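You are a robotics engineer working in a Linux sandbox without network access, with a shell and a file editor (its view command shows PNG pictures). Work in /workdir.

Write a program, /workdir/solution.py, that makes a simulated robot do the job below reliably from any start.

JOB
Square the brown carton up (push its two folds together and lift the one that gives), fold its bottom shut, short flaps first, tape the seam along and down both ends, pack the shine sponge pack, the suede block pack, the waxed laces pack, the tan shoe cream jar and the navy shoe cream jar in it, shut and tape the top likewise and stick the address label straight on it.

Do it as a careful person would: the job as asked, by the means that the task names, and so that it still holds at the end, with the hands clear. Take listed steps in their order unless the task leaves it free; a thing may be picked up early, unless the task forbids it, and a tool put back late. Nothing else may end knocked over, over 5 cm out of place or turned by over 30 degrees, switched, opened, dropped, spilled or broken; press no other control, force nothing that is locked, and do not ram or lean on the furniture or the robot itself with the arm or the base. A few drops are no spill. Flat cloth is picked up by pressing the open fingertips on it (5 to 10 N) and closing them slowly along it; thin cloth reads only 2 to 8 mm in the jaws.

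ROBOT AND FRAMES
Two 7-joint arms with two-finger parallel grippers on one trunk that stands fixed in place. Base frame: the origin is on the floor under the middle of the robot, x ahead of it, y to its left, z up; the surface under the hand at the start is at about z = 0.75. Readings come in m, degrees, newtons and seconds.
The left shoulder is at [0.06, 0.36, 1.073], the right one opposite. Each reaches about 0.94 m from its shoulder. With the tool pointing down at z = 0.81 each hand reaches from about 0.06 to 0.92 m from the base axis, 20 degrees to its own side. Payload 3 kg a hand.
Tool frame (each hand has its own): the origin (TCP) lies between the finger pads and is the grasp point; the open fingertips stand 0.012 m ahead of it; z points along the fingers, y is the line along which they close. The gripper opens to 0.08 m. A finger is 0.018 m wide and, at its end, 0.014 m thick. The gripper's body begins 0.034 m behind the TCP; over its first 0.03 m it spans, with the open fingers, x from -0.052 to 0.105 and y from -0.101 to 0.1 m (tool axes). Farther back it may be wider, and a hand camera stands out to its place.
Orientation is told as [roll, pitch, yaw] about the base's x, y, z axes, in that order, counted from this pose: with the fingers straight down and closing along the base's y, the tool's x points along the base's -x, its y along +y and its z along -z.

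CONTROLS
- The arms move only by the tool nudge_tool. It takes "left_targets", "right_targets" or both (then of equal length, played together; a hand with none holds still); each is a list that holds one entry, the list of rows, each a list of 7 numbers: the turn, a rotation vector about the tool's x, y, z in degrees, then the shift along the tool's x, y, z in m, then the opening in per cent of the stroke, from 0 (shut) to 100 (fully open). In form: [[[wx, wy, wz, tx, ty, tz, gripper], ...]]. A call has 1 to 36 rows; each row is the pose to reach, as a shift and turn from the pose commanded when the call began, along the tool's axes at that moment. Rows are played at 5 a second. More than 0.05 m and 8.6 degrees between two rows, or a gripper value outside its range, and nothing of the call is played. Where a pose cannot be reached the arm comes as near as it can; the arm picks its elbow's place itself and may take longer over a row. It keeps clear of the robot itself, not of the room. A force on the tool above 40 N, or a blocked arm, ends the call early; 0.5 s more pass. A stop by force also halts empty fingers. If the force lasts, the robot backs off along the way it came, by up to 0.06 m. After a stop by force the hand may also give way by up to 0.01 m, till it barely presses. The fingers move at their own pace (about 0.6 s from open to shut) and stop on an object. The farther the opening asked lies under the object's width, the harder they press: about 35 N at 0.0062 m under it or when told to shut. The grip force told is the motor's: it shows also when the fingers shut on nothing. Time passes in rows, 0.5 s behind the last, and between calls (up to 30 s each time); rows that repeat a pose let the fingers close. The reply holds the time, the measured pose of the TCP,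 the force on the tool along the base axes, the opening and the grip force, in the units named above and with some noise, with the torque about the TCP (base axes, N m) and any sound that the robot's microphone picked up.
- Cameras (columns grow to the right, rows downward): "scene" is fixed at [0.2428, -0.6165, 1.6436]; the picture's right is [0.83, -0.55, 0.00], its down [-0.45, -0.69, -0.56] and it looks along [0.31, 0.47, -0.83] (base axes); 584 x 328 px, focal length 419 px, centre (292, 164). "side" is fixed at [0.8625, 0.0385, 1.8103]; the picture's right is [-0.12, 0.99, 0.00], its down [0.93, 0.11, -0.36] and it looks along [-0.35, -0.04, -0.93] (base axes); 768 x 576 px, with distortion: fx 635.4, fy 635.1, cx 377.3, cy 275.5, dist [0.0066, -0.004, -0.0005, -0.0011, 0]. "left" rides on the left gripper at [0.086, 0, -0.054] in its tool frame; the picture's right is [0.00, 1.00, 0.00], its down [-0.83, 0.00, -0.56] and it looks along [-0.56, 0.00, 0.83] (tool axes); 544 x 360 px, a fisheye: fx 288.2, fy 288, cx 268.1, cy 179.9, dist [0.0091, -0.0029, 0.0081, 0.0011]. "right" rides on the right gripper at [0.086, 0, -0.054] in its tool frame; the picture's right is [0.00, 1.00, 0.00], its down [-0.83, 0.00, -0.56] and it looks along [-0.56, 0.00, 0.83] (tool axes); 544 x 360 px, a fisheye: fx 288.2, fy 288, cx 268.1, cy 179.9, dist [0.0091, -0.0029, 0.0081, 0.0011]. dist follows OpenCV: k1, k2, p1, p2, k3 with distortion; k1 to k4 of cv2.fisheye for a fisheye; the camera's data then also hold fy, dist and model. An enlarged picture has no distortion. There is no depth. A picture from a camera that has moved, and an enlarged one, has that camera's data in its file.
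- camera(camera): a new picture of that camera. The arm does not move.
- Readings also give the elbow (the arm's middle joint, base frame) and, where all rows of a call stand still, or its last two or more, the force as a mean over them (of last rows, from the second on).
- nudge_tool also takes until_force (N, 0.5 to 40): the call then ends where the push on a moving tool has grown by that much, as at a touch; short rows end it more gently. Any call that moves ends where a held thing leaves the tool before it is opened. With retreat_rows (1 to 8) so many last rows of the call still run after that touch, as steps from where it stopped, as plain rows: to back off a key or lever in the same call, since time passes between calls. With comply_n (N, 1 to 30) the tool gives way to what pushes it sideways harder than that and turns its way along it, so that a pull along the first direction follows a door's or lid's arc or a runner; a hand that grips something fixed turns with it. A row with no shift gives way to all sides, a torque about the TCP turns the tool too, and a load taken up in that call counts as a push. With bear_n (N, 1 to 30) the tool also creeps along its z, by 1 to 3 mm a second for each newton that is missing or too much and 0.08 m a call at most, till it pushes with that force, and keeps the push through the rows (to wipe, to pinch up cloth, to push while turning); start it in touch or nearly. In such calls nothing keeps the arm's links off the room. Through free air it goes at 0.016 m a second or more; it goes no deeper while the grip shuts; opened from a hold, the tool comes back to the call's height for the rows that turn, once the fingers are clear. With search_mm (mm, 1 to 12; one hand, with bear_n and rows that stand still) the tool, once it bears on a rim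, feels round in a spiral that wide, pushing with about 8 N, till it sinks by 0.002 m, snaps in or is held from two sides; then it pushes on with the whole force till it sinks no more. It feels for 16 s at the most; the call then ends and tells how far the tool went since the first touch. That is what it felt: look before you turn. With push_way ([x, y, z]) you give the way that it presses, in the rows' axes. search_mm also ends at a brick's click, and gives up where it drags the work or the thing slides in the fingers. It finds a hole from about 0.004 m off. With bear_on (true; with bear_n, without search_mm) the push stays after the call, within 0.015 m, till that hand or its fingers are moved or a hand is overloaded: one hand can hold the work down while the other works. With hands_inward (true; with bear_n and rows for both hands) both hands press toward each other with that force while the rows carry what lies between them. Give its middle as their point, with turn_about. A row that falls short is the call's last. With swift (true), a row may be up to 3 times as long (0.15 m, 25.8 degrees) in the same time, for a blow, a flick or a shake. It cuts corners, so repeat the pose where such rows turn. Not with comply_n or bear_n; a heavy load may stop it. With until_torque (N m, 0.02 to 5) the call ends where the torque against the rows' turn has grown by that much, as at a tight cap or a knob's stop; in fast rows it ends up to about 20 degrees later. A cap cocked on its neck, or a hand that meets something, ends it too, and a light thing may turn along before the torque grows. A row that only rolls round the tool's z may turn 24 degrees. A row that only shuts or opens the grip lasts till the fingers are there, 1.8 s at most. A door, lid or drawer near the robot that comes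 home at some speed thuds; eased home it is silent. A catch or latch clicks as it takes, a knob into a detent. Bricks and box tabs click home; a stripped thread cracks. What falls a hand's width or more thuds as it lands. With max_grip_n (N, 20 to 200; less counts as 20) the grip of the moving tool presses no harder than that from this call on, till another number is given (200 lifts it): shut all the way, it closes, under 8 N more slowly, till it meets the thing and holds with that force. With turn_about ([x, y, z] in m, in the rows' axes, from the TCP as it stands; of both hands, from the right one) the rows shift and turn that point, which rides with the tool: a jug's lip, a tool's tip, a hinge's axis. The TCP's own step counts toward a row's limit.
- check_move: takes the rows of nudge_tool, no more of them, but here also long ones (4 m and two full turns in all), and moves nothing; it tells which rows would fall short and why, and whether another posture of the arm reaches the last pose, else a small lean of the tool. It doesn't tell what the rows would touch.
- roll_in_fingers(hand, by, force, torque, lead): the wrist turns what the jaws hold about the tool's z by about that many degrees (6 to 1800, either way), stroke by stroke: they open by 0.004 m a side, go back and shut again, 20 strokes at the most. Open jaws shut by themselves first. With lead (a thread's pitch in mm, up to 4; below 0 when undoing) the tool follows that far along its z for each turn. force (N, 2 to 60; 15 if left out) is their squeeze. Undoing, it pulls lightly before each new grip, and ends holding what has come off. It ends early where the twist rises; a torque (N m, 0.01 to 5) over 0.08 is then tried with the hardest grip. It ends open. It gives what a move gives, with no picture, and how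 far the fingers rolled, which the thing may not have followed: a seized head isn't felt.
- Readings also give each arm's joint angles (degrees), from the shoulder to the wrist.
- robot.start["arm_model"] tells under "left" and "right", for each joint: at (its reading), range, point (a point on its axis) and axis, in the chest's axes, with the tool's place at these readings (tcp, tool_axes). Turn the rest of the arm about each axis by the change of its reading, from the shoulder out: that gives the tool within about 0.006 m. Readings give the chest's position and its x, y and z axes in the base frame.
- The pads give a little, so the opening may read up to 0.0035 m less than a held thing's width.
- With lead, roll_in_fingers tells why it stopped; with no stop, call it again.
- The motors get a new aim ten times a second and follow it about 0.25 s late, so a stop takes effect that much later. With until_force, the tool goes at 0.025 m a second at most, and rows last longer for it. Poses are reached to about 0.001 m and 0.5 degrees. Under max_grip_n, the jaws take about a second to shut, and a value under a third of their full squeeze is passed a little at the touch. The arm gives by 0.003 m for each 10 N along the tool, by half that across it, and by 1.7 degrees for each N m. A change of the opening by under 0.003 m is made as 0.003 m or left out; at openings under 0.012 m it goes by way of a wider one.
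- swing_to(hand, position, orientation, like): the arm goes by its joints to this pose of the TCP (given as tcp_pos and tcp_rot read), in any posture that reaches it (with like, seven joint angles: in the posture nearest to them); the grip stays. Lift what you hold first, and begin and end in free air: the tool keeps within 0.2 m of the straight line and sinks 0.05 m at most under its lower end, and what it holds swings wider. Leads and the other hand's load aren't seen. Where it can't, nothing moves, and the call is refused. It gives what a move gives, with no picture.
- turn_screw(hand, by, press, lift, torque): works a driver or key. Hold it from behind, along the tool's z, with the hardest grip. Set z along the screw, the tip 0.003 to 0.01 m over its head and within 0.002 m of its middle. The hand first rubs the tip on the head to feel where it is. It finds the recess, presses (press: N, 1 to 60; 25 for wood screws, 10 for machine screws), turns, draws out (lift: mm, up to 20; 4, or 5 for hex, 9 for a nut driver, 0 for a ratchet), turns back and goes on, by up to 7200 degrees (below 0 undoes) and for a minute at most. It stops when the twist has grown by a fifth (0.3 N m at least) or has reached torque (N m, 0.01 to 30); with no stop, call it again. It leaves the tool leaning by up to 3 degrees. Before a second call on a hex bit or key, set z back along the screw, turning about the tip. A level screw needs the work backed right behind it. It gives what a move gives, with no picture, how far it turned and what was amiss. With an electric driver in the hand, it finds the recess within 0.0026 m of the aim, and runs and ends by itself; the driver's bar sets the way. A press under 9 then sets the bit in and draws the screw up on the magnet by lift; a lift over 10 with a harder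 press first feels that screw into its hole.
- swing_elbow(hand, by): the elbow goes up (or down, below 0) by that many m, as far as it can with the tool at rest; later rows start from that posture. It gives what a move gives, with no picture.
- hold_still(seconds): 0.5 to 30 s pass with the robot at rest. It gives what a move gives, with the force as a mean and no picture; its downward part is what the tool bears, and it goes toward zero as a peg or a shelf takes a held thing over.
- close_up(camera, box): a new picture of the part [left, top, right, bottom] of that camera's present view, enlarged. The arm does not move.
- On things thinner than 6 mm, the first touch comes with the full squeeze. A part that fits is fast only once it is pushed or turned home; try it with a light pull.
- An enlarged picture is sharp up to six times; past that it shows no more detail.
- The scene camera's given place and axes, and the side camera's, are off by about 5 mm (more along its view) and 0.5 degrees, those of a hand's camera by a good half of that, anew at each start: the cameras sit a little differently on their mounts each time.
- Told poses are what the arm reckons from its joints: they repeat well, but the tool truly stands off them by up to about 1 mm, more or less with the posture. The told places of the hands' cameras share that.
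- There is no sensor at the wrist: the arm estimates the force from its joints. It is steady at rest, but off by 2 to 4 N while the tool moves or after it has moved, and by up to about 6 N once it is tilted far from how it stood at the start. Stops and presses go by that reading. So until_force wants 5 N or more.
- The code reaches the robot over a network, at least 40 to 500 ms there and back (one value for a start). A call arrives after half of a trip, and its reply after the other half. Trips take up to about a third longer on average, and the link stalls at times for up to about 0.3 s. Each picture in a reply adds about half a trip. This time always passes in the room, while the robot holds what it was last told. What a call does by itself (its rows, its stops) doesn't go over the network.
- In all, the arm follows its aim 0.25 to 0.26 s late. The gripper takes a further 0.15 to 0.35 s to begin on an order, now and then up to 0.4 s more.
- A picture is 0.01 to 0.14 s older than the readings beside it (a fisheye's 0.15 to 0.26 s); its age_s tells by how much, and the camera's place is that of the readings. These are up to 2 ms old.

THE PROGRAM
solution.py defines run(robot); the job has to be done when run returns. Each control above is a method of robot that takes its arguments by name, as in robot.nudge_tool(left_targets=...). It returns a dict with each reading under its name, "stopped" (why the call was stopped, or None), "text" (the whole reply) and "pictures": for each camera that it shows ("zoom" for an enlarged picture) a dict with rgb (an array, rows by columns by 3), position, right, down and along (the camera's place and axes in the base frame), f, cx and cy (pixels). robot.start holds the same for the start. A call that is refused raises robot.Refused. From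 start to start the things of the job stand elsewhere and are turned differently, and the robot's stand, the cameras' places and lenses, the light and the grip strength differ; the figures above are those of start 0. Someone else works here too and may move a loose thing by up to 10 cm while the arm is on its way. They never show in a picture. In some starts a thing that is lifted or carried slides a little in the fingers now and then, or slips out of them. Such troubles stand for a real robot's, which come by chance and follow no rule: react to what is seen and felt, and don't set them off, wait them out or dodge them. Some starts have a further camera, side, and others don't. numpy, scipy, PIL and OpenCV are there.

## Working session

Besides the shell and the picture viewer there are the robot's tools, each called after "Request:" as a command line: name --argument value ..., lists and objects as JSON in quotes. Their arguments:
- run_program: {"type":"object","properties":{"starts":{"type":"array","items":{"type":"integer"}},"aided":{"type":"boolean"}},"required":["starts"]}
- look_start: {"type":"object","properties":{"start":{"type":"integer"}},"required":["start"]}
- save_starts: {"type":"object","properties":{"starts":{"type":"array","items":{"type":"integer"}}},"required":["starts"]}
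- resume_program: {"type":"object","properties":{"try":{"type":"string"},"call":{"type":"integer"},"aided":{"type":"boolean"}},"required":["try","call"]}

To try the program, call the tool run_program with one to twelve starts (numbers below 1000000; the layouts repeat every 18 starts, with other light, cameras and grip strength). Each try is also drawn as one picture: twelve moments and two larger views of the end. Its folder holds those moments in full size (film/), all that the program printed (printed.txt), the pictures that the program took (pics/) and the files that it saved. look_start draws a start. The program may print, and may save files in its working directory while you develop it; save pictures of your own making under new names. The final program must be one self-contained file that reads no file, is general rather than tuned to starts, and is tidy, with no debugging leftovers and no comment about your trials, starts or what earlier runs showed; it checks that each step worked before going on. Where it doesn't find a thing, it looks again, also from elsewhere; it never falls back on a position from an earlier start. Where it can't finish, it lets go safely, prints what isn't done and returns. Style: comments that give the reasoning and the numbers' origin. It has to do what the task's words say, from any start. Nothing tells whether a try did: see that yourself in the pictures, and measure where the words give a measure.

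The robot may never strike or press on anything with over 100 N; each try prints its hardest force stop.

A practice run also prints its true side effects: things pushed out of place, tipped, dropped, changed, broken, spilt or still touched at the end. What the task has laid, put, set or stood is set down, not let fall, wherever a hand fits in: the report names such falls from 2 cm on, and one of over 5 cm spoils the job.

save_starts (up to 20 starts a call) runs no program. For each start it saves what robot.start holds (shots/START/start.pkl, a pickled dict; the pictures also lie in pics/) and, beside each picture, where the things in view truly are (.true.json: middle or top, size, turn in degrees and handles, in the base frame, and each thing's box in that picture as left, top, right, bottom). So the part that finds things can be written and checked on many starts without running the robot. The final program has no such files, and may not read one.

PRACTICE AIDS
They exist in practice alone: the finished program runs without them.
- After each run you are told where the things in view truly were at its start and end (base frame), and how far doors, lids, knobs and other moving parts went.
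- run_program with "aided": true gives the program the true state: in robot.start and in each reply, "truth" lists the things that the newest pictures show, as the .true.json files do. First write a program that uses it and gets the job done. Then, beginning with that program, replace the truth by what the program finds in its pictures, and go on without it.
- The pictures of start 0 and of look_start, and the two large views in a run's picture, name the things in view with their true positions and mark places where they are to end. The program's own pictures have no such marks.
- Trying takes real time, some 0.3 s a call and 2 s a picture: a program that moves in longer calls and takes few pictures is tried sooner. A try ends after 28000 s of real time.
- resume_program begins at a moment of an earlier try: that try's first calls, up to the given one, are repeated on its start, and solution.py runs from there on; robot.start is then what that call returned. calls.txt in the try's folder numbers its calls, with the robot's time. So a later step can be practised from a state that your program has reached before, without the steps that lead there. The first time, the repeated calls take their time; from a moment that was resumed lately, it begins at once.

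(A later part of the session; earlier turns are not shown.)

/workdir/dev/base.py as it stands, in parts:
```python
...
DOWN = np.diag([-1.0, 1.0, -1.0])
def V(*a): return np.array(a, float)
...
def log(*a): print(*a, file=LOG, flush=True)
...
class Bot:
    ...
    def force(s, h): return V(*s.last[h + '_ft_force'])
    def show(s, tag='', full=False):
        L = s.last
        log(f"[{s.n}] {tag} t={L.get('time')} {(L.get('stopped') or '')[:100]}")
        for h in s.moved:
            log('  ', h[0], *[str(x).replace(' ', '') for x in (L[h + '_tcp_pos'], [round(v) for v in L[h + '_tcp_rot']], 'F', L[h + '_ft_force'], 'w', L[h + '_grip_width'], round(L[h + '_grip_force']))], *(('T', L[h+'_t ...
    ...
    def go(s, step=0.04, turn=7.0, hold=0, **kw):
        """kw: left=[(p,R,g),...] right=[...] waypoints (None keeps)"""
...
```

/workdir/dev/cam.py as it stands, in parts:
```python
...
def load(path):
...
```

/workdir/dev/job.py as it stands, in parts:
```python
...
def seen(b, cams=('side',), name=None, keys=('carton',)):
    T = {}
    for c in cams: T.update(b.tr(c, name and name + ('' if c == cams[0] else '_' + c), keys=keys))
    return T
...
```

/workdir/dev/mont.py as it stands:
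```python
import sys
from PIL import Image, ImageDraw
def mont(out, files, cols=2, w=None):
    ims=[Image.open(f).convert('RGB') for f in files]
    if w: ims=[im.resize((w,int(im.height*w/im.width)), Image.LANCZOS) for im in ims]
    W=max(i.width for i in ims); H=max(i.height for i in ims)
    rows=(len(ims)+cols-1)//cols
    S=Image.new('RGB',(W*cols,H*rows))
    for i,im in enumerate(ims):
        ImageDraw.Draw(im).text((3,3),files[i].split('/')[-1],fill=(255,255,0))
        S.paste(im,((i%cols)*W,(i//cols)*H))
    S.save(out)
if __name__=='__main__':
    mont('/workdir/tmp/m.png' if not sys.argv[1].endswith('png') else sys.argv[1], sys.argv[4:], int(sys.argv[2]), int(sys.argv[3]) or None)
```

View /workdir/tmp/a.png

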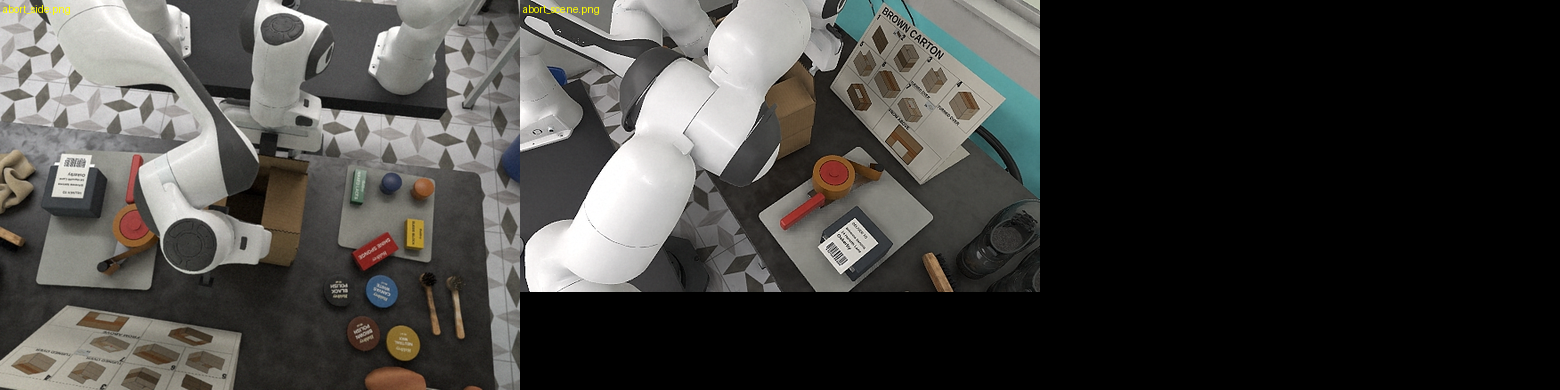

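```bash
cd /workdir; ls; ls dev runs | head -80; cat dev/base.py
```

```text
dev
pics
runs
shots
solution.py
start0
tmp
dev:
base.py
cam.py
e1.py
e10.py
e11.py
e12.py
e13.py
e14.py
e15.py
e16.py
e17.py
e2.py
e3.py
e4.py
e5.py
e6.py
e7.py
e8.py
e9.py
gun.py
job.py
kin.py
last.sh
mont.py

runs:
002_start0
003_start0
004_start0
005_start1
006_start0
007_start0
008_start0
009_start0
010_start0
011_start0
012_start0
013_start0
014_start0
015_start0
016_start0
017_start0
018_start0
019_start0
020_start0
021_start0
022_start0
023_start0
import math, time
import numpy as np
import cv2
from scipy.spatial.transform import Rotation as Rot
from PIL import Image

DOWN = np.diag([-1.0, 1.0, -1.0])
def V(*a): return np.array(a, float)
def unit(v):
    v = np.asarray(v, float); return v / np.linalg.norm(v)
def rot(axis, deg): return Rot.from_rotvec(unit(axis) * math.radians(deg)).as_matrix()
def rpy_to_R(rpy): return Rot.from_euler('xyz', rpy, degrees=True).as_matrix() @ DOWN
def R_to_rpy(R): return Rot.from_matrix(R @ DOWN.T).as_euler('xyz', degrees=True)
def frame(z, y):
    z = unit(z); y = np.asarray(y, float); y = unit(y - z * (y @ z))
    return np.column_stack([np.cross(y, z), y, z])
def look_R(along, right):
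    """tool rotation so that camera looks along `along` with picture right `right`"""
    a = unit(along); r = np.asarray(right, float); r = unit(r - a * (r @ a)); d = np.cross(a, r)
    C = np.column_stack([r, d, a])
    Ct = np.column_stack([V(0, 1, 0), unit(V(-0.826, 0, -0.5635)), unit(V(-0.5635, 0, 0.826))])
    return C @ Ct.T
CAM_T = V(0.086, 0, -0.054)

LOG = open('log.txt', 'w')
def log(*a): print(*a, file=LOG, flush=True)
class Stop(Exception): pass
class Bot:
    def __init__(s, robot):
        s.r = robot; s.last = robot.start; s.n = 0; s.moved = ('left', 'right')
        s.p = {}; s.R = {}; s.g = {}
        for h in ('left', 'right'):
            s.sync(h); s.g[h] = min(100, s.last[h + '_grip_width'] / 0.0008)
    def sync(s, h):
        s.p[h] = V(*s.last[h + '_tcp_pos']); s.R[h] = rpy_to_R(s.last[h + '_tcp_rot'])
    def pos(s, h): return V(*s.last[h + '_tcp_pos'])
    def force(s, h): return V(*s.last[h + '_ft_force'])
    def show(s, tag='', full=False):
        L = s.last
        log(f"[{s.n}] {tag} t={L.get('time')} {(L.get('stopped') or '')[:100]}")
        for h in s.moved:
            log('  ', h[0], *[str(x).replace(' ', '') for x in (L[h + '_tcp_pos'], [round(v) for v in L[h + '_tcp_rot']], 'F', L[h + '_ft_force'], 'w', L[h + '_grip_width'], round(L[h + '_grip_force']))], *(('T', L[h+'_torque'], 'q', [round(v) for v in L[h + '_joint angles']]) if full else ()))
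    def rows(s, h, path):
        out = []
        for p, R, g in path:
            out.append([float(x) for x in np.r_[np.degrees(Rot.from_matrix(s.R[h].T @ R).as_rotvec()), s.R[h].T @ (p - s.p[h]), g]])
        return out
    def play(s, paths, **kw):
        args = {h + '_targets': [s.rows(h, P)] for h, P in paths.items()}
        s.last = s.r.nudge_tool(**args, **kw); s.n += 1; s.moved = tuple(paths)
        if s.last['stopped'] and not ('until_force' in kw or 'until_torque' in kw):
            s.show('STOP'); raise Stop(s.last['stopped'])
        for h, P in paths.items():
            s.g[h] = P[-1][2]
            if s.last['stopped'] or 'bear_n' in kw or 'comply_n' in kw: s.sync(h)
            else:
                s.p[h], s.R[h] = P[-1][0].copy(), P[-1][1].copy()
                dp = np.linalg.norm(s.pos(h) - s.p[h]); da = np.degrees(Rot.from_matrix(rpy_to_R(s.last[h + '_tcp_rot']).T @ s.R[h]).magnitude())
                if dp > 0.005 + 0.0004 * np.linalg.norm(s.force(h)) or da > 5:
                    s.show(f'SHORT {h} {dp:.3f} {da:.0f}', True); log(s.last['text'][:400].replace('\n', ' | ')); raise Stop('short')
        return s.last
    def go(s, step=0.04, turn=7.0, hold=0, **kw):
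        """kw: left=[(p,R,g),...] right=[...] waypoints (None keeps)"""
        ways = {h: kw.pop(h) for h in ('left', 'right') if h in kw}
        ways = {h: (w if isinstance(w, list) else [w]) for h, w in ways.items()}
        cur = {h: (s.p[h], s.R[h], s.g[h]) for h in ways}
        paths = {h: [] for h in ways}; q7 = {h: s.last[h + '_joint angles'][6] for h in ways}
        for i in range(max(len(w) for w in ways.values())):
            nxt = {}; n = 1
            for h, w in ways.items():
                q = w[min(i, len(w) - 1)]; q = tuple(q) + (None,) * (3 - len(q))
                nxt[h] = tuple(c if v is None else v for c, v in zip(cur[h], q))
                n = max(n, math.ceil(np.linalg.norm(nxt[h][0] - cur[h][0]) / step - 1e-6),
                        math.ceil(np.degrees(Rot.from_matrix(cur[h][1].T @ nxt[h][1]).magnitude()) / turn - 1e-6))
            split = {}
            for h in ways:
                M = cur[h][1].T @ nxt[h][1]
                ax = np.cross(Z, M[:, 2]); ang = math.atan2(np.linalg.norm(ax), M[2, 2])
                sw = ax / (np.linalg.norm(ax) + 1e-12) * ang
                Tw = Rot.from_rotvec(-sw).as_matrix() @ M
                tw = math.degrees(math.atan2(Tw[1, 0], Tw[0, 0]))
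                if abs(tw) > 60: tw = min((tw, tw - math.copysign(360, tw)), key=lambda t: abs(q7[h] + t + 45))
                q7[h] += tw; split[h] = (sw, tw)
                n = max(n, math.ceil(math.hypot(math.degrees(ang), tw) / turn - 1e-6))
            for h in ways:
                sw, tw = split[h]
                for k in range(1, n + 1):
                    paths[h].append((cur[h][0] + (nxt[h][0] - cur[h][0]) * k / n, cur[h][1] @ Rot.from_rotvec(sw * k / n).as_matrix() @ rot(Z, tw * k / n), nxt[h][2]))
            cur = nxt
        for h in ways: paths[h] += [paths[h][-1]] * hold
        N = len(next(iter(paths.values())))
        for a in range(0, N, 36):
            r = s.play({h: P[a:a + 36] for h, P in paths.items()}, **kw)
            if r['stopped']: break
        return s.last
    def swing(s, h, p, R, like=None):
        kw = {} if like is None else {'like': [float(x) for x in like]}
        s.last = s.r.swing_to(hand=h, position=[float(x) for x in p], orientation=[float(x) for x in R_to_rpy(R)], **kw); s.n += 1
        s.p[h], s.R[h] = np.array(p, float), R.copy()
        if s.last['stopped']: s.sync(h)
        return s.last
    def pic(s, cam, name=None):
        r = s.r.camera(camera=cam); s.n += 1
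        P = r['pictures'][cam]
        if name: Image.fromarray(P['rgb']).save(name + '.png')
        s.truth = r.get('truth')
        return P
    def zoom(s, cam, box, name=None):
        r = s.r.close_up(camera=cam, box=[int(x) for x in box]); s.n += 1
        P = r['pictures']['zoom']
        if name: Image.fromarray(P['rgb']).save(name + '.png')
        return P
    def look(s, h, target, along, dist, right=(0, 1, 0), **kw):
        R = look_R(along, right); p = V(*target) - unit(along) * dist - R @ CAM_T
        return s.go(**{h: (p, R)}, **kw)
    def tr(s, cam='side', name=None, keys=('carton',)):
        s.pic(cam, name)
        T = {t['name']: t for t in (s.truth or [])}
        out = []
        for n, t in T.items():
            if any(k in n for k in keys) and 'inside' not in n:
                n = n.replace('brown carton ', '').replace('brown carton', 'C').replace(' flap','').replace('bottom','bot')
                if 'now' in t: out.append(f"{n}={t['now']:.1f}")
                else: out.append(f"{n}@{t.get('centre', t.get('top'))} yaw{t.get('yaw')} tilt{t.get('tilt')}")
        log(f'[{s.n}] truth:', '; '.join(out))
        return T
Z = V(0, 0, 1)
def truth0(robot): return {t['name']: t for t in robot.start['truth']}
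def hand(z, cam):
    """tool frame with fingers along z and the camera side (tool x) toward cam"""
    z = unit(z); x = np.asarray(cam, float); x = unit(x - z * (x @ z))
    return np.column_stack([x, np.cross(z, x), z])

def run(robot):
    b = Bot(robot)
    try: main(robot, b)
    except (Stop, robot.Refused) as e:
        log('ABORT', e); print('ABORT', e); b.tr('side', 'abort_side'); b.tr('scene', 'abort_scene')
def project(P, X):
    X = np.asarray(X, float); d = X - P['position']
    a, b, c = d @ P['right'], d @ P['down'], d @ P['along']
    if P.get('model') == 'fisheye':
        r = np.hypot(a, b) + 1e-12; s = np.arctan2(r, c) / r; x, y = a * s, b * s
    else: x, y = a / c, b / c
    return np.stack([P['cx'] + P['f'] * x, P['cy'] + P['f'] * y], -1)
def zoom_at(b, cam, X, size, name):
    """fixed cameras only"""
    P = (b.r.start.get('pictures') or {}).get(cam) or FIXED[cam]
    u, v = project(P, X); r = size * P['f'] / np.linalg.norm(V(*X) - P['position']) / 2
    H, W = P['shape'] if 'shape' in P else P['rgb'].shape[:2]
    return b.zoom(cam, [max(0, u - r), max(0, v - r * 0.75), min(W, u + r), min(H, v + r * 0.75)], name)
FIXED = {'side': dict(position=V(0.8625, 0.0385, 1.8103), right=V(-0.12, 0.99, 0), down=V(0.93, 0.11, -0.36), along=V(-0.35, -0.04, -0.93), f=635, cx=377, cy=275, shape=(576, 768)),
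         'scene': dict(position=V(0.2428, -0.6165, 1.6436), right=V(0.83, -0.55, 0), down=V(-0.45, -0.69, -0.56), along=V(0.31, 0.47, -0.83), f=419, cx=292, cy=164, shape=(328, 584))}
```

```bash
cd /workdir; cat dev/job.py; cat dev/e17.py; cat dev/gun.py; cat dev/last.sh
```

```text
X = V(1,0,0); Y = V(0,1,0)
TABLE = 0.75
def sind(a): return math.sin(math.radians(a))
def cosd(a): return math.cos(math.radians(a))
def ramp(v, a, b): return min(1.0, max(0.0, (v - a) / (b - a)))
def seen(b, cams=('side',), name=None, keys=('carton',)):
    T = {}
    for c in cams: T.update(b.tr(c, name and name + ('' if c == cams[0] else '_' + c), keys=keys))
    return T
def flat_pose(T):
    c = V(*T['brown carton inside']['top']); a = math.radians(T['brown carton inside']['yaw'] + 180)
    e = V(math.cos(a), math.sin(a), 0); f = np.cross(e, Z); c = c + f * 0.0445; c[2] = TABLE
    return c, e, f

def pull_flat(b, c, e, f, x_to, y_left):
    m = c - e * 0.085 + f * (0.137 + 0.009 + 0.008)
    R0 = frame(-Z, e)
    b.go(right=[(m + Z * 0.2, R0, 100), (m + Z * 0.05,)])
    b.go(right=(m + Z * 0.0135,), step=0.012)
    m1 = V(x_to + 0.146, y_left - 0.205, TABLE + 0.0135)
    b.go(right=(m1, DOWN), step=0.012); b.show('pulled')
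    b.go(right=[(m1 + X * 0.01,), (m1 + X * 0.01 + Z * 0.15,)])

def open_tube(b, x, y_left, x_end, shift=0.07, top=106):
    UP = hand(-Z, Y)
    def poses(th):
        k = ramp(th, 46, 70)
        xx = x + (x_end - x) * ramp(th, 60, 95)
        tipL = V(xx, y_left - shift * ramp(th, 35, 66), TABLE + 0.002 + 0.009 * k)
        RL = rot(X, -20 * k) @ UP
        n = Y * sind(th) + Z * cosd(th)
        corner = V(xx, tipL[1], TABLE + 0.004)
        if th > 40:
            gap = max((corner + n * 0.004 - q) @ n for q in (tipL, tipL + RL @ V(-0.043, 0, -0.052)))
            corner = corner - Y * gap / sind(th)
        else: corner = corner - Y * 0.004 * th / 40
        fold = corner - Y * (0.24 + 0.17 * cosd(th) + 0.004 * sind(th)) + Z * (0.17 * sind(th) - 0.004 * cosd(th))
        squeeze = 0.0127 - 0.0127 * ramp(th, 10, 55)
        tipR = fold + Y * (squeeze - 0.014 * max(0, math.tan(math.radians(th - 90)) if th > 90 else 0)) - Z * (0.002 + 0.012 * k)
        return (tipL - RL @ V(-0.009, 0, 0.012), RL), (tipR - UP @ V(0.009, 0, 0.012), UP)
    pl = V(x, y_left + 0.009 + 0.008, TABLE + 0.014); pr = V(x, y_left - 0.41 - 0.009 - 0.006, TABLE + 0.023)
    b.go(left=(pl + Z * 0.14, UP, 60), right=(pr + Z * 0.14, UP, 60))
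    b.go(left=(pl,), right=(pr,), step=0.02); b.show('down')
    b.go(left=[(pl - Y * 0.003,)] * 2, right=[(pr + Y * 0.008,), (pr + Y * 0.008 - Z * 0.007,)], step=0.004); b.show('near')
    y_left += 0.005
    L, R = poses(2)
    b.go(left=L, right=R, step=0.002, hold=1); b.show('squeeze')
    for ths in (np.r_[2.7:6:0.7, 6:30:1.6], np.arange(30, 70, 1.5), np.arange(70, top + 0.1, 1.5)):
        S = [poses(t) for t in ths]
        b.go(left=[s[0] for s in S], right=[s[1] for s in S]); b.show(f'{ths[-1]:.0f}')
        seen(b, keys=('left wall',))
    b.r.hold_still(seconds=6)
    p = b.p['right']
    b.go(right=[(p - Y * 0.18,)], step=0.006); b.show('back')
    b.go(left=[(b.p['left'] + Y * 0.005 + Z * 0.02,), (b.p['left'] + Y * 0.02 + Z * 0.25,)], right=[(b.p['right'] - Y * 0.01,), (b.p['right'] + Z * 0.15,)])

def stand_up(b, edge, to):
    """edge: middle of the upper long flap's free edge"""
    R = hand(X, -Y)
    P = edge + X * 0.026
    b.go(right=[(V(P[0], P[1] - 0.05, 1.08), hand(-Z, -Y), 70), (P + V(-0.06, 0, 0.14), R), (P - X * 0.06,)]); b.show('front', True)
    b.pic('right', 'front')
    b.go(right=(P,), step=0.02); b.show('in')
    b.go(right=(P, R, 0), hold=3); b.show('shut')
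    b.go(right=(P + Z * 0.1,), step=0.015, hold=2); b.show('lift', True)
    seen(b, ('side', 'scene'), 'lift')
    b.go(right=[(V(to[0], to[1], TABLE + 0.31), rot(Y, 100) @ R)], turn=4, hold=3); b.show('turned', True)
    seen(b, ('side', 'scene'), 'turned')
    b.go(right=[(V(to[0], to[1], TABLE + 0.246), rot(Y, 90) @ R)], step=0.008, hold=3); b.show('down', True)
    seen(b, ('side', 'scene'), 'down')
    b.go(right=[(None, None, 40)] * 4 + [(b.p['right'] + Z * 0.12,)], step=0.02); b.show('off', True)
    seen(b, ('side', 'scene'), 'off')

def tube_pose(T):
    """middle, yaw of long walls, theta from whichever flaps are listed"""
    est = []
    th = [t['now'] if 'back' not in n else 180 - t['now'] for n, t in T.items() if n.endswith('wall')][0]
    for n, t in T.items():
        if not n.endswith('flap'): continue
        side = n.split()[2]; a = unit(V(*t['axis']) * V(1, 1, 0)); p = V(*t['pivot'])
        est.append((side, a, p))
    return th, est

def square_up(b, c, th0, th1, c1, yaw0=0):
    def pose(c, th, s, z, yaw=0):
        Q = rot(Z, yaw)
        d = Q @ V(sind(th), -cosd(th), 0); n = Q @ V(cosd(th), sind(th), 0)
        return (V(c[0], c[1], z) + s * (Q @ Y * 0.12 + n * 0.002), hand(-Z, -d))
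    z = TABLE + 0.245
    b.go(left=pose(c, th0, 1, z + 0.1, yaw0) + (50,), right=pose(c, th0, -1, z + 0.1, yaw0) + (50,)); b.show('over', True)
    b.go(left=pose(c, th0, 1, z, yaw0), right=pose(c, th0, -1, z, yaw0), step=0.02)
    b.go(left=(None, None, 0), right=(None, None, 0), hold=3); b.show('pinch', True)
    ths = np.linspace(th0, th1, int(abs(th1 - th0) / 4) + 2)[1:]
    cs = [c + (c1 - c) * ramp(i, 0, 8) for i in range(len(ths))]
    b.go(left=[pose(k, t, 1, z + 0.002, yaw0 * (1 - ramp(i, 0, 8))) for i, (k, t) in enumerate(zip(cs, ths))], right=[pose(k, t, -1, z + 0.002, yaw0 * (1 - ramp(i, 0, 8))) for i, (k, t) in enumerate(zip(cs, ths))], hold=3); b.show('bent', True)
    seen(b, ('side',), 'bent')
    ths = np.linspace(th1, 90, int(abs(th1 - 90) / 5) + 2)[1:]
    b.go(left=[pose(c1, t, 1, z) for t in ths], right=[pose(c1, t, -1, z) for t in ths]); b.show('back', True)
    b.go(left=[(None, None, 50)] * 3 + [pose(c1, 90, 1, z + 0.1)], right=[(None, None, 50)] * 3 + [pose(c1, 90, -1, z + 0.1)], step=0.02)
    return seen(b, ('side',), 'sq')

def fold_short(b, c, rim, over):
    """inner finger of each open hand pushes its flap in and down"""
    def pose(s, inset, dz): return (V(c[0] + 0.01, c[1] + s * (0.122 - inset + 0.054), rim + dz + 0.012), DOWN)
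    way = [(-0.02, 0.16), (-0.02, 0.036), (-0.004, 0.036), (0.012, 0.035), (0.026, 0.028), (0.036, 0.016), (0.038, 0.0), (0.038, -0.024 * math.tan(math.radians(over)))]
    b.go(left=pose(1, *way[0]) + (100,), right=pose(-1, *way[0]) + (100,))
    b.go(left=pose(1, *way[1]), right=pose(-1, *way[1]))
    for part in (way[2:5], way[5:7], way[7:]):
        b.go(left=[pose(1, *w) for w in part], right=[pose(-1, *w) for w in part], step=0.004, hold=2); b.show('fold')
        seen(b, ('side',), 'fold')
    b.go(left=pose(1, 0.038, 0.04), right=pose(-1, 0.038, 0.04), step=0.008)
    b.go(left=pose(1, -0.05, 0.16), right=pose(-1, -0.05, 0.16))
    seen(b, ('side', 'scene'), 'folded')

def fold_long(b, c, rim, upto=90, lean=20):
    def pose(s, phi, r):
        R = rot(Y, s * lean) @ hand(-Z, s * X)
        along = V(-s * sind(phi), 0, cosd(phi)); n = V(s * cosd(phi), 0, sind(phi))
        tip = V(c[0] + s * 0.087, c[1] - s * 0.035, rim) + along * r + n * 0.002
        corner = min((R @ V(k * 0.009, 0, 0.012) for k in (-1, 1)), key=lambda v: v @ n)
        inner = R @ V(-0.009, 0, 0.012)
        return (tip - inner + n * ((inner - corner) @ n), R)
    def both(phis, **kw):
        b.go(left=[pose(-1, p, 0.06 - 0.014 * ramp(p, 30, 80)) for p in phis], right=[pose(1, p, 0.06 - 0.014 * ramp(p, 30, 80)) for p in phis], **kw)
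    L, R = pose(-1, -15, 0.06), pose(1, -15, 0.06)
    b.go(left=(L[0] + V(0, 0.16, 0.09), L[1], 100), right=(R[0] + V(0, -0.16, 0.09), R[1], 100)); b.show('apart', True)
    b.go(left=(L[0] + Z * 0.09, L[1], 100), right=(R[0] + Z * 0.09, R[1], 100)); b.show('over', True)
    both([-15], step=0.02)
    for lo, hi in ((-15, 20), (20, 45), (45, 70), (70, upto)):
        both(np.linspace(lo, hi, 8)[1:], hold=2); b.show('long', hi == upto)
        seen(b, ('side',), f'long{hi}')
    b.go(left=(b.p['left'] + V(-0.03, 0, 0.1),), right=(b.p['right'] + V(0.03, 0, 0.1),), step=0.008)
    seen(b, ('side', 'scene'), 'longoff')
def main(robot, b):
    fold_long(b, V(0.57, -0.0205, 0), 0.9365)
X = V(1,0,0); Y = V(0,1,0)
_t = math.radians(15)
GR = hand(X * math.sin(_t) - Z * math.cos(_t), -X)      # tool axes in the gun's frame
GP = V(-0.191, 0.031, 0.0)                                # TCP from the roller's middle, gun frame
def gunpose(roller, travel, lean):
    """lean>0: handle toward the travel direction"""
    ax = -Z * math.cos(math.radians(lean)) - travel * math.sin(math.radians(lean))
    up = np.cross(Z, travel)
    G = np.column_stack([ax, np.cross(up, ax), up])
    return (roller + G @ GP, G @ GR)
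#!/bin/bash
# usage: last.sh cols width pic...
cd /workdir; R=$(ls -d runs/* | sort -V | tail -1); echo $R; date +%T
cut -c1-${W:-230} $R/log.txt | tail -${N:-60}
if [ $# -gt 2 ]; then c=$1; w=$2; shift; shift; F=""; for p in "$@"; do for q in $R/$p.png; do [ -f $q ] && F="$F $q"; done; done; python3 dev/mont.py tmp/a.png $c $w $F; fi
```

View /workdir/start0/pics/000_side.png

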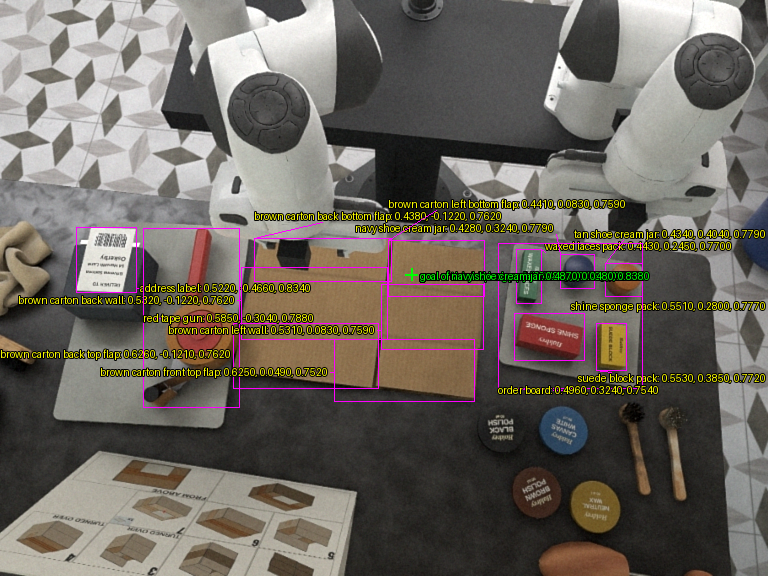

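```bash
cd /workdir; cat runs/023_start0/log.txt | cut -c1-330; cat runs/021_start0/log.txt | cut -c1-300; python3 - <<'E'
import json
T=json.load(open('shots/0/pics/000_side.true.json'))
T=T if isinstance(T,list) else T.get('things',T)
for t in T: print(json.dumps(t)[:420])
E
```

```text
[1] apart t=139.0 
   l [0.4521,0.1741,1.0917] [0,-20,0] F [0.6,2.4,1.0] w 0.08 0 T [-0.32, 0.29, -0.1] q [-19, -41, 45, 149, 29, 46, 5]
   r [0.6864,-0.2153,1.0916] [0,-20,180] F [0.9,0.3,1.1] w 0.08 0 T [-0.04, 0.02, 0.05] q [-9, 35, 32, 67, -11, 101, -160]
[2] over t=141.1 
   l [0.453,0.0139,1.0924] [0,-20,0] F [0.0,1.0,1.9] w 0.08 0 T [-0.15, 0.19, 0.07] q [-28, -33, 68, 132, 24, 47, 25]
   r [0.6873,-0.0558,1.0908] [0,-20,180] F [2.8,-1.6,-0.1] w 0.08 0 T [0.21, 0.21, -0.23] q [14, 57, 30, 29, -15, 115, -149]
[4] long t=145.6 
   l [0.481,0.012,1.0029] [0,-19,-2] F [-28.0,7.6,10.9] w 0.0796 0
   r [0.662,-0.0617,1.0037] [0,-19,178] F [30.5,-3.2,0.8] w 0.08 0
[5] truth: C@[0.485, -0.021, 0.886] yaw-92.0 tilt90; front bot=8.5; back bot=8.5; right bot=73.2; left bot=73.2; back wall=90.1; right wall=89.9; left wall=89.9; front top=1.5
[6] STOP t=147.6 stopped in row 3 (left hand): the force on the tool passed its limit at 50 N (the readings are from 
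   l [0.4815,0.0107,1.0026] [0,-19,-3] F [-4.8,1.7,3.4] w 0.08 0
   r [0.6633,-0.0647,1.0037] [0,-18,177] F [4.2,-1.9,1.3] w 0.08 0
ABORT stopped in row 3 (left hand): the force on the tool passed its limit at 50 N (the readings are from after the stop); the commanded pose is now the measured one
[7] truth: C@[0.486, -0.021, 0.886] yaw-93.0 tilt90; front bot=7.8; back bot=7.9; right bot=73.1; left bot=73.0; back wall=90.1; right wall=89.9; left wall=89.9; front top=1.3
[8] truth: C@[0.486, -0.021, 0.886] yaw-93.0 tilt90; front bot=7.8; back bot=7.9; right bot=73.1; left bot=73.0; back wall=90.1; right wall=89.9; left wall=89.9; front top=1.3
[3] fold t=121.1 
   l [0.5807,0.1322,0.9753] [0,0,0] F [0.3,9.2,4.9] w 0.0792 0
   r [0.5811,-0.1734,0.975] [0,0,0] F [-0.6,-7.0,7.1] w 0.0792 0
[4] truth: C@[0.484, -0.021, 0.886] yaw-89.0 tilt90; right bot=38.4; left bot=39.7; left wall=89.6; right wall=89.6; back bot=0.2; front bot=0.1; left top=-1.2; right top=-0.1
[5] fold t=124.9 
   l [0.5804,0.118,0.9478] [0,0,0] F [2.0,2.5,7.1] w 0.08 0
   r [0.5807,-0.1587,0.9484] [0,0,0] F [-1.4,-0.7,6.2] w 0.08 0
[6] truth: C@[0.483, -0.021, 0.886] yaw-89.0 tilt90; right bot=86.2; left bot=88.8; left wall=89.5; right wall=89.5; left top=-1.2; right top=-0.1; back bot=0.2; back wall=90.5
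[7] fold t=128.2 
   l [0.5802,0.1168,0.9241] [0,0,0] F [1.6,-0.3,8.1] w 0.08 0
   r [0.5815,-0.1585,0.9242] [0,0,0] F [1.8,-0.1,7.1] w 0.08 0
[8] truth: C@[0.484, -0.021, 0.886] yaw-89.0 tilt90; left wall=89.5; right wall=89.5; left bot=133.5; right bot=133.8; left top=-1.2; right top=-0.1; back wall=90.5; back bot=0.2
[11] truth: C@[0.483, -0.021, 0.886] yaw-89.0 tilt90; left bot=73.0; right bot=73.0; left wall=89.4; right wall=89.4; back bot=0.2; front bot=0.1; back wall=90.6
[12] truth: C@[0.483, -0.021, 0.886] yaw-89.0 tilt90; left bot=73.0; right bot=73.0; left wall=89.4; right wall=89.4; back bot=0.2; front bot=0.1; back wall=90.6
[13] truth: C@[0.483, -0.021, 0.886] yaw-89.0 tilt90; left bot=73.0; right bot=73.0; left wall=89.4; right wall=89.4; back bot=0.2; front bot=0.1; back wall=90.6
{"name": "brown carton", "centre": [0.531, 0.048, 0.752], "size": [0.24, 0.101, 0.004], "yaw": -90.0, "tilt": 0, "foot_top_z": [0.75, 0.753]}
{"name": "shine sponge pack", "centre": [0.551, 0.28, 0.777], "size": [0.1, 0.048, 0.036], "yaw": -97.0, "tilt": 0, "foot_top_z": [0.759, 0.795], "box": [514, 313, 584, 360]}
{"name": "brown carton inside", "top": [0.487, 0.048, 0.838], "size": [0.228, 0.158], "yaw": -90.0}
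{"name": "suede block pack", "centre": [0.553, 0.385, 0.772], "size": [0.07, 0.04, 0.026], "yaw": -1.0, "tilt": 0, "foot_top_z": [0.759, 0.785], "box": [596, 323, 626, 370]}
{"name": "waxed laces pack", "centre": [0.443, 0.245, 0.77], "size": [0.09, 0.03, 0.022], "yaw": -4.0, "tilt": 0, "foot_top_z": [0.759, 0.781], "box": [516, 249, 541, 303]}
{"name": "tan shoe cream jar", "centre": [0.434, 0.404, 0.779], "size": [0.049, 0.049, 0.04], "yaw": -94.0, "tilt": 0, "foot_top_z": [0.759, 0.799], "box": [605, 263, 642, 296]}
{"name": "navy shoe cream jar", "centre": [0.428, 0.324, 0.779], "size": [0.049, 0.049, 0.04], "yaw": -94.0, "tilt": 0, "foot_top_z": [0.759, 0.799], "box": [560, 254, 594, 288]}
{"name": "address label", "centre": [0.522, -0.466, 0.834], "size": [0.076, 0.114, 0.0], "yaw": -86.0, "tilt": 0, "foot_top_z": [0.833, 0.835], "box": [76, 227, 136, 292]}
{"name": "order board", "centre": [0.496, 0.324, 0.754], "size": [0.23, 0.225, 0.009], "yaw": -94.0, "tilt": 0, "foot_top_z": [0.75, 0.759], "box": [498, 243, 642, 388]}
{"name": "brown carton back wall", "centre": [0.532, -0.122, 0.762], "moves": "turns", "axis": [-1.0, 0.0, 0.0], "pivot": [0.532, -0.242, 0.76], "now": 178.0, "shut_open": [90.0, 0.0], "box": [241, 267, 387, 339]}
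{"name": "brown carton back top flap", "centre": [0.626, -0.121, 0.762], "handles": [[0.66, -0.121, 0.762]], "moves": "turns", "axis": [0.0, 1.0, 0.0], "pivot": [0.582, -0.121, 0.762], "now": 0.0, "shut_open": [90.0, 0.0], "box": [233, 323, 378, 388]}
{"name": "brown carton back bottom flap", "centre": [0.438, -0.122, 0.762], "handles": [[0.403, -0.161, 0.762]], "moves": "turns", "axis": [0.0, -1.0, 0.0], "pivot": [0.481, -0.122, 0.762], "now": 0.0, "shut_open": [90.0, 0.0], "box": [254, 238, 391, 281]}
{"name": "red tape gun", "centre": [0.585, -0.304, 0.788], "size": [0.307, 0.125, 0.058], "yaw": 4.0, "tilt": 0, "foot_top_z": [0.759, 0.817], "handles": [[0.493, -0.328, 0.788]], "box": [143, 228, 239, 407]}
{"name": "brown carton front top flap", "centre": [0.625, 0.049, 0.752], "handles": [[0.66, 0.049, 0.752]], "moves": "turns", "axis": [0.0, -1.0, 0.0], "pivot": [0.582, 0.048, 0.752], "now": 0.0, "shut_open": [90.0, 0.0], "box": [334, 339, 474, 401]}
{"name": "brown carton left bottom flap", "centre": [0.441, 0.083, 0.759], "handles": [[0.407, 0.056, 0.76]], "moves": "turns", "axis": [0.0, -1.0, 0.03], "pivot": [0.485, 0.083, 0.759], "now": 0.0, "shut_open": [90.0, 0.0], "box": [388, 240, 484, 296]}
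{"name": "brown carton left wall", "centre": [0.531, 0.083, 0.759], "moves": "turns", "axis": [-1.0, 0.0, 0.0], "pivot": [0.532, -0.002, 0.76], "now": 2.0, "shut_open": [90.0, 0.0], "box": [381, 284, 483, 349]}
```

```bash
cd /workdir; tail -16 runs/021_start0/calls.txt | cut -c1-160
cat > dev/e18.py <<'E'
def main(robot, b):
    c = V(0.57, -0.0205, 0); rim = 0.932
    def pose(s, inset, dz): return (V(c[0] + 0.01, c[1] + s * (0.122 - inset + 0.054), rim + dz + 0.012), DOWN)
    def both(ws, **kw): b.go(left=[pose(1, *w) + (100,) for w in ws], right=[pose(-1, *w) + (100,) for w in ws], **kw)
    both([(0.038, 0.1), (0.038, 0.03)])
    both([(0.038, -0.024)], step=0.006); b.show('133'); seen(b, keys=('bottom',))
    b.r.hold_still(seconds=25); b.last = b.r.hold_still(seconds=1); b.show('held'); seen(b, keys=('bottom',))
    both([(0.038, 0.04)], step=0.008); seen(b, keys=('bottom',))
    b.r.hold_still(seconds=10); seen(b, keys=('bottom',))
    both([(0.038, -0.024)], step=0.006)
    for w in ((0.036, -0.028), (0.033, -0.030), (0.030, -0.032), (0.027, -0.033)):
        both([w], step=0.002, hold=2); b.show(str(w)); seen(b, keys=('bottom',))
        if max(np.linalg.norm(b.force(h)) for h in ('left', 'right')) > 20: break
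    both([(0.038, -0.02), (0.038, 0.04)], step=0.008); seen(b, keys=('bottom',))
E
cat dev/base.py dev/job.py dev/e18.py > solution.py
```

```text
40 111.1 s nudge_tool
41 113.9 s nudge_tool
42 115.7 s nudge_tool
43 117.3 s nudge_tool
44 121.1 s nudge_tool
45 121.5 s camera
46 124.9 s nudge_tool
47 125.5 s camera
48 128.2 s nudge_tool
49 128.5 s camera
50 131.3 s nudge_tool
51 132.9 s nudge_tool
52 133.3 s camera
53 134.0 s camera
54 140.1 s hold_still
55 140.4 s camera
```

Request:
resume_program --try "runs/021_start0" --call 51 --aided true

```text
start 0: the program ran to its end; ended at 196 s after 21 calls; force stops 0; side effects: none; picture: runs/024_start0/film.png
truly, at the start (base frame, m): brown carton middle [0.531, 0.048, 0.752], turned -90.0 degrees; shine sponge pack middle [0.551, 0.28, 0.777], turned -97.0 degrees; brown carton inside top [0.487, 0.048, 0.838], turned -90.0 degrees; suede block pack middle [0.553, 0.385, 0.772], turned -1.0 degrees; waxed laces pack middle [0.443, 0.245, 0.77], turned -4.0 degrees; tan shoe cream jar middle [0.434, 0.404, 0.779], turned -94.0 degrees; navy shoe cream jar middle [0.428, 0.324, 0.779], turned -94.0 degrees; address label middle [0.522, -0.466, 0.834], turned -86.0 degrees; order board middle [0.496, 0.324, 0.754], turned -94.0 degrees; brown carton back wall middle [0.532, -0.122, 0.762], turned to 178.0 degrees (shut 90.0, open 0.0); brown carton back top flap middle [0.626, -0.121, 0.762], turned to 0.0 degrees (shut 90.0, open 0.0); brown carton back bottom flap middle [0.438, -0.122, 0.762], turned to 0.0 degrees (shut 90.0, open 0.0); red tape gun middle [0.585, -0.304, 0.788], turned 4.0 degrees; brown carton front top flap middle [0.625, 0.049, 0.752], turned to 0.0 degrees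 (shut 90.0, open 0.0); brown carton left bottom flap middle [0.441, 0.083, 0.759], turned to 0.0 degrees (shut 90.0, open 0.0); brown carton left wall middle [0.531, 0.083, 0.759], turned to 2.0 degrees (shut 90.0, open 0.0)
truly, at the end (base frame, m): brown carton middle [0.483, -0.022, 0.886], turned -89.0 degrees; shine sponge pack middle [0.608, 0.288, 0.777], turned -53.0 degrees; brown carton inside top [0.569, -0.02, 0.931], turned -89.0 degrees; suede block pack middle [0.553, 0.385, 0.772], turned -1.0 degrees; waxed laces pack middle [0.443, 0.245, 0.77], turned -4.0 degrees; tan shoe cream jar middle [0.434, 0.404, 0.779], turned -94.0 degrees; navy shoe cream jar middle [0.428, 0.324, 0.779], turned -94.0 degrees; address label middle [0.522, -0.466, 0.834], turned -86.0 degrees; brown carton right bottom flap middle [0.572, -0.1, 0.93], turned to 94.3 degrees (shut 90.0, open 0.0); brown carton left bottom flap middle [0.567, 0.057, 0.929], turned to 95.1 degrees (shut 90.0, open 0.0); brown carton left wall middle [0.567, 0.1, 0.886], turned to 88.8 degrees (shut 90.0, open 0.0); brown carton right wall middle [0.572, -0.143, 0.886], turned to 88.8 degrees (shut 90.0, open 0.0); brown carton back bottom flap middle [0.656, -0.021, 0.98], turned to 0.2 degrees (shut 90.0, open 0.0); brown carton front bottom flap middle [0.483, -0.022, 0.98], turned to 0.1 degrees (shut 90.0, open 0.0); brown carton back wall middle [0.656, -0.021, 0.886], turned to 91.2 degrees (shut 90.0, open 0.0); brown carton left top flap middle [0.567, 0.101, 0.797], turned to -1.1 degrees (shut 90.0, open 0.0)
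truly, parts that move: brown carton back wall turns from 90 (shut) to 0 (open) degrees: 178 at the start, 90.6 to 178 on the way, 91.2 at the end; brown carton back top flap turns from 90 (shut) to 0 (open) degrees: 0 at the start, 0 to 0 on the way, 0 at the end; brown carton back bottom flap turns from 90 (shut) to 0 (open) degrees: 0 at the start, 0 to 0.2 on the way, 0.2 at the end; brown carton front top flap turns from 90 (shut) to 0 (open) degrees: 0 at the start, 0 to 0 on the way, 0 at the end; brown carton left bottom flap turns from 90 (shut) to 0 (open) degrees: 0 at the start, 0 to 159.9 on the way, 95.1 at the end; brown carton left wall turns from 90 (shut) to 0 (open) degrees: 2 at the start, 2 to 89.4 on the way, 88.8 at the end; brown carton right bottom flap turns from 90 (shut) to 0 (open) degrees: 73 at the start, 73 to 158.3 on the way, 94.3 at the end; brown carton right wall turns from 90 (shut) to 0 (open) degrees: 89.4 at the start, 88.8 to 89.4 on the way, 88.8 at the end
```

```bash
cd /workdir; W=200 dev/last.sh
```

```text
runs/024_start0
08:01:24
[2] 133 t=137.7 
   l [0.5799,0.1165,0.9212] [0,0,0] F [0.0,-0.4,3.8] w 0.08 0
   r [0.5801,-0.1576,0.9211] [0,0,0] F [2.4,2.0,5.9] w 0.08 0
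[3] truth: left bot=137.0; right bot=136.7; back bot=0.2
[3] held t=165.8 
   l [0.5798,0.1164,0.921] [0,0,0] F [0.0,-0.5,3.9] w 0.08 0
   r [0.58,-0.1576,0.9208] [0,0,0] F [1.8,1.8,6.0] w 0.08 0
[4] truth: left bot=137.0; right bot=136.9; back bot=0.2
[6] truth: right bot=83.2; left bot=83.3; back bot=0.2; front bot=0.1
[7] truth: right bot=83.2; left bot=83.3; back bot=0.2; front bot=0.1
[9] (0.036, -0.028) t=185.5 
   l [0.5798,0.1176,0.9175] [0,0,0] F [1.0,-1.1,5.6] w 0.08 0
   r [0.5806,-0.1597,0.9172] [0,0,0] F [0.7,0.8,6.5] w 0.08 0
[10] truth: right bot=142.5; left bot=143.2; back bot=0.2
[11] (0.033, -0.03) t=187.6 
   l [0.5798,0.1204,0.9151] [0,0,0] F [-0.1,-1.8,6.6] w 0.08 0
   r [0.5804,-0.1626,0.9147] [0,0,0] F [1.0,1.8,5.8] w 0.08 0
[12] truth: right bot=148.4; left bot=148.8; back bot=0.2
[13] (0.03, -0.032) t=189.7 
   l [0.58,0.1232,0.9129] [0,0,0] F [0.4,-1.5,6.2] w 0.08 0
   r [0.58,-0.1656,0.9125] [0,0,0] F [-0.3,1.5,6.2] w 0.08 0
[14] truth: right bot=153.9; left bot=154.3; back bot=0.2
[15] (0.027, -0.033) t=191.9 
   l [0.5796,0.1264,0.9113] [0,0,0] F [0.0,-3.3,6.3] w 0.08 0
   r [0.5803,-0.1679,0.9115] [0,0,0] F [0.5,1.9,5.0] w 0.08 0
[16] truth: right bot=158.3; left bot=159.9; back bot=0.2
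[18] truth: right bot=94.3; left bot=95.1; back bot=0.2; front bot=0.1
```

```bash
cd /workdir; cat > dev/e19.py <<'E'
def main(robot, b):
    c = V(0.57, -0.0205, 0); rim = 0.932
    def pose(s, inset, dz): return (V(c[0] + 0.01, c[1] + s * (0.122 - inset + 0.054), rim + dz + 0.012), DOWN)
    def both(ws, **kw): b.go(left=[pose(1, *w) + (100,) for w in ws], right=[pose(-1, *w) + (100,) for w in ws], **kw)
    way = [(-0.02, 0.16), (-0.02, 0.036), (-0.004, 0.036), (0.012, 0.035), (0.026, 0.028), (0.036, 0.016), (0.038, 0.0)]
    both(way[:2]); both(way[2:], step=0.006)
    for t in (1, 5, 15, 30, 60, 60):
        b.go(left=pose(1, 0.038, -0.013), right=pose(-1, 0.038, -0.023), step=0.01); seen(b, keys=('left bottom', 'right bottom'))
        for k in range(max(1, t // 30)): b.last = b.r.hold_still(seconds=min(t, 30))
        both([(0.038, 0.04)], step=0.02); log('after', t); seen(b, keys=('left bottom', 'right bottom'))
E
cat dev/base.py dev/job.py dev/e19.py > solution.py
```

```text
(no output)
```

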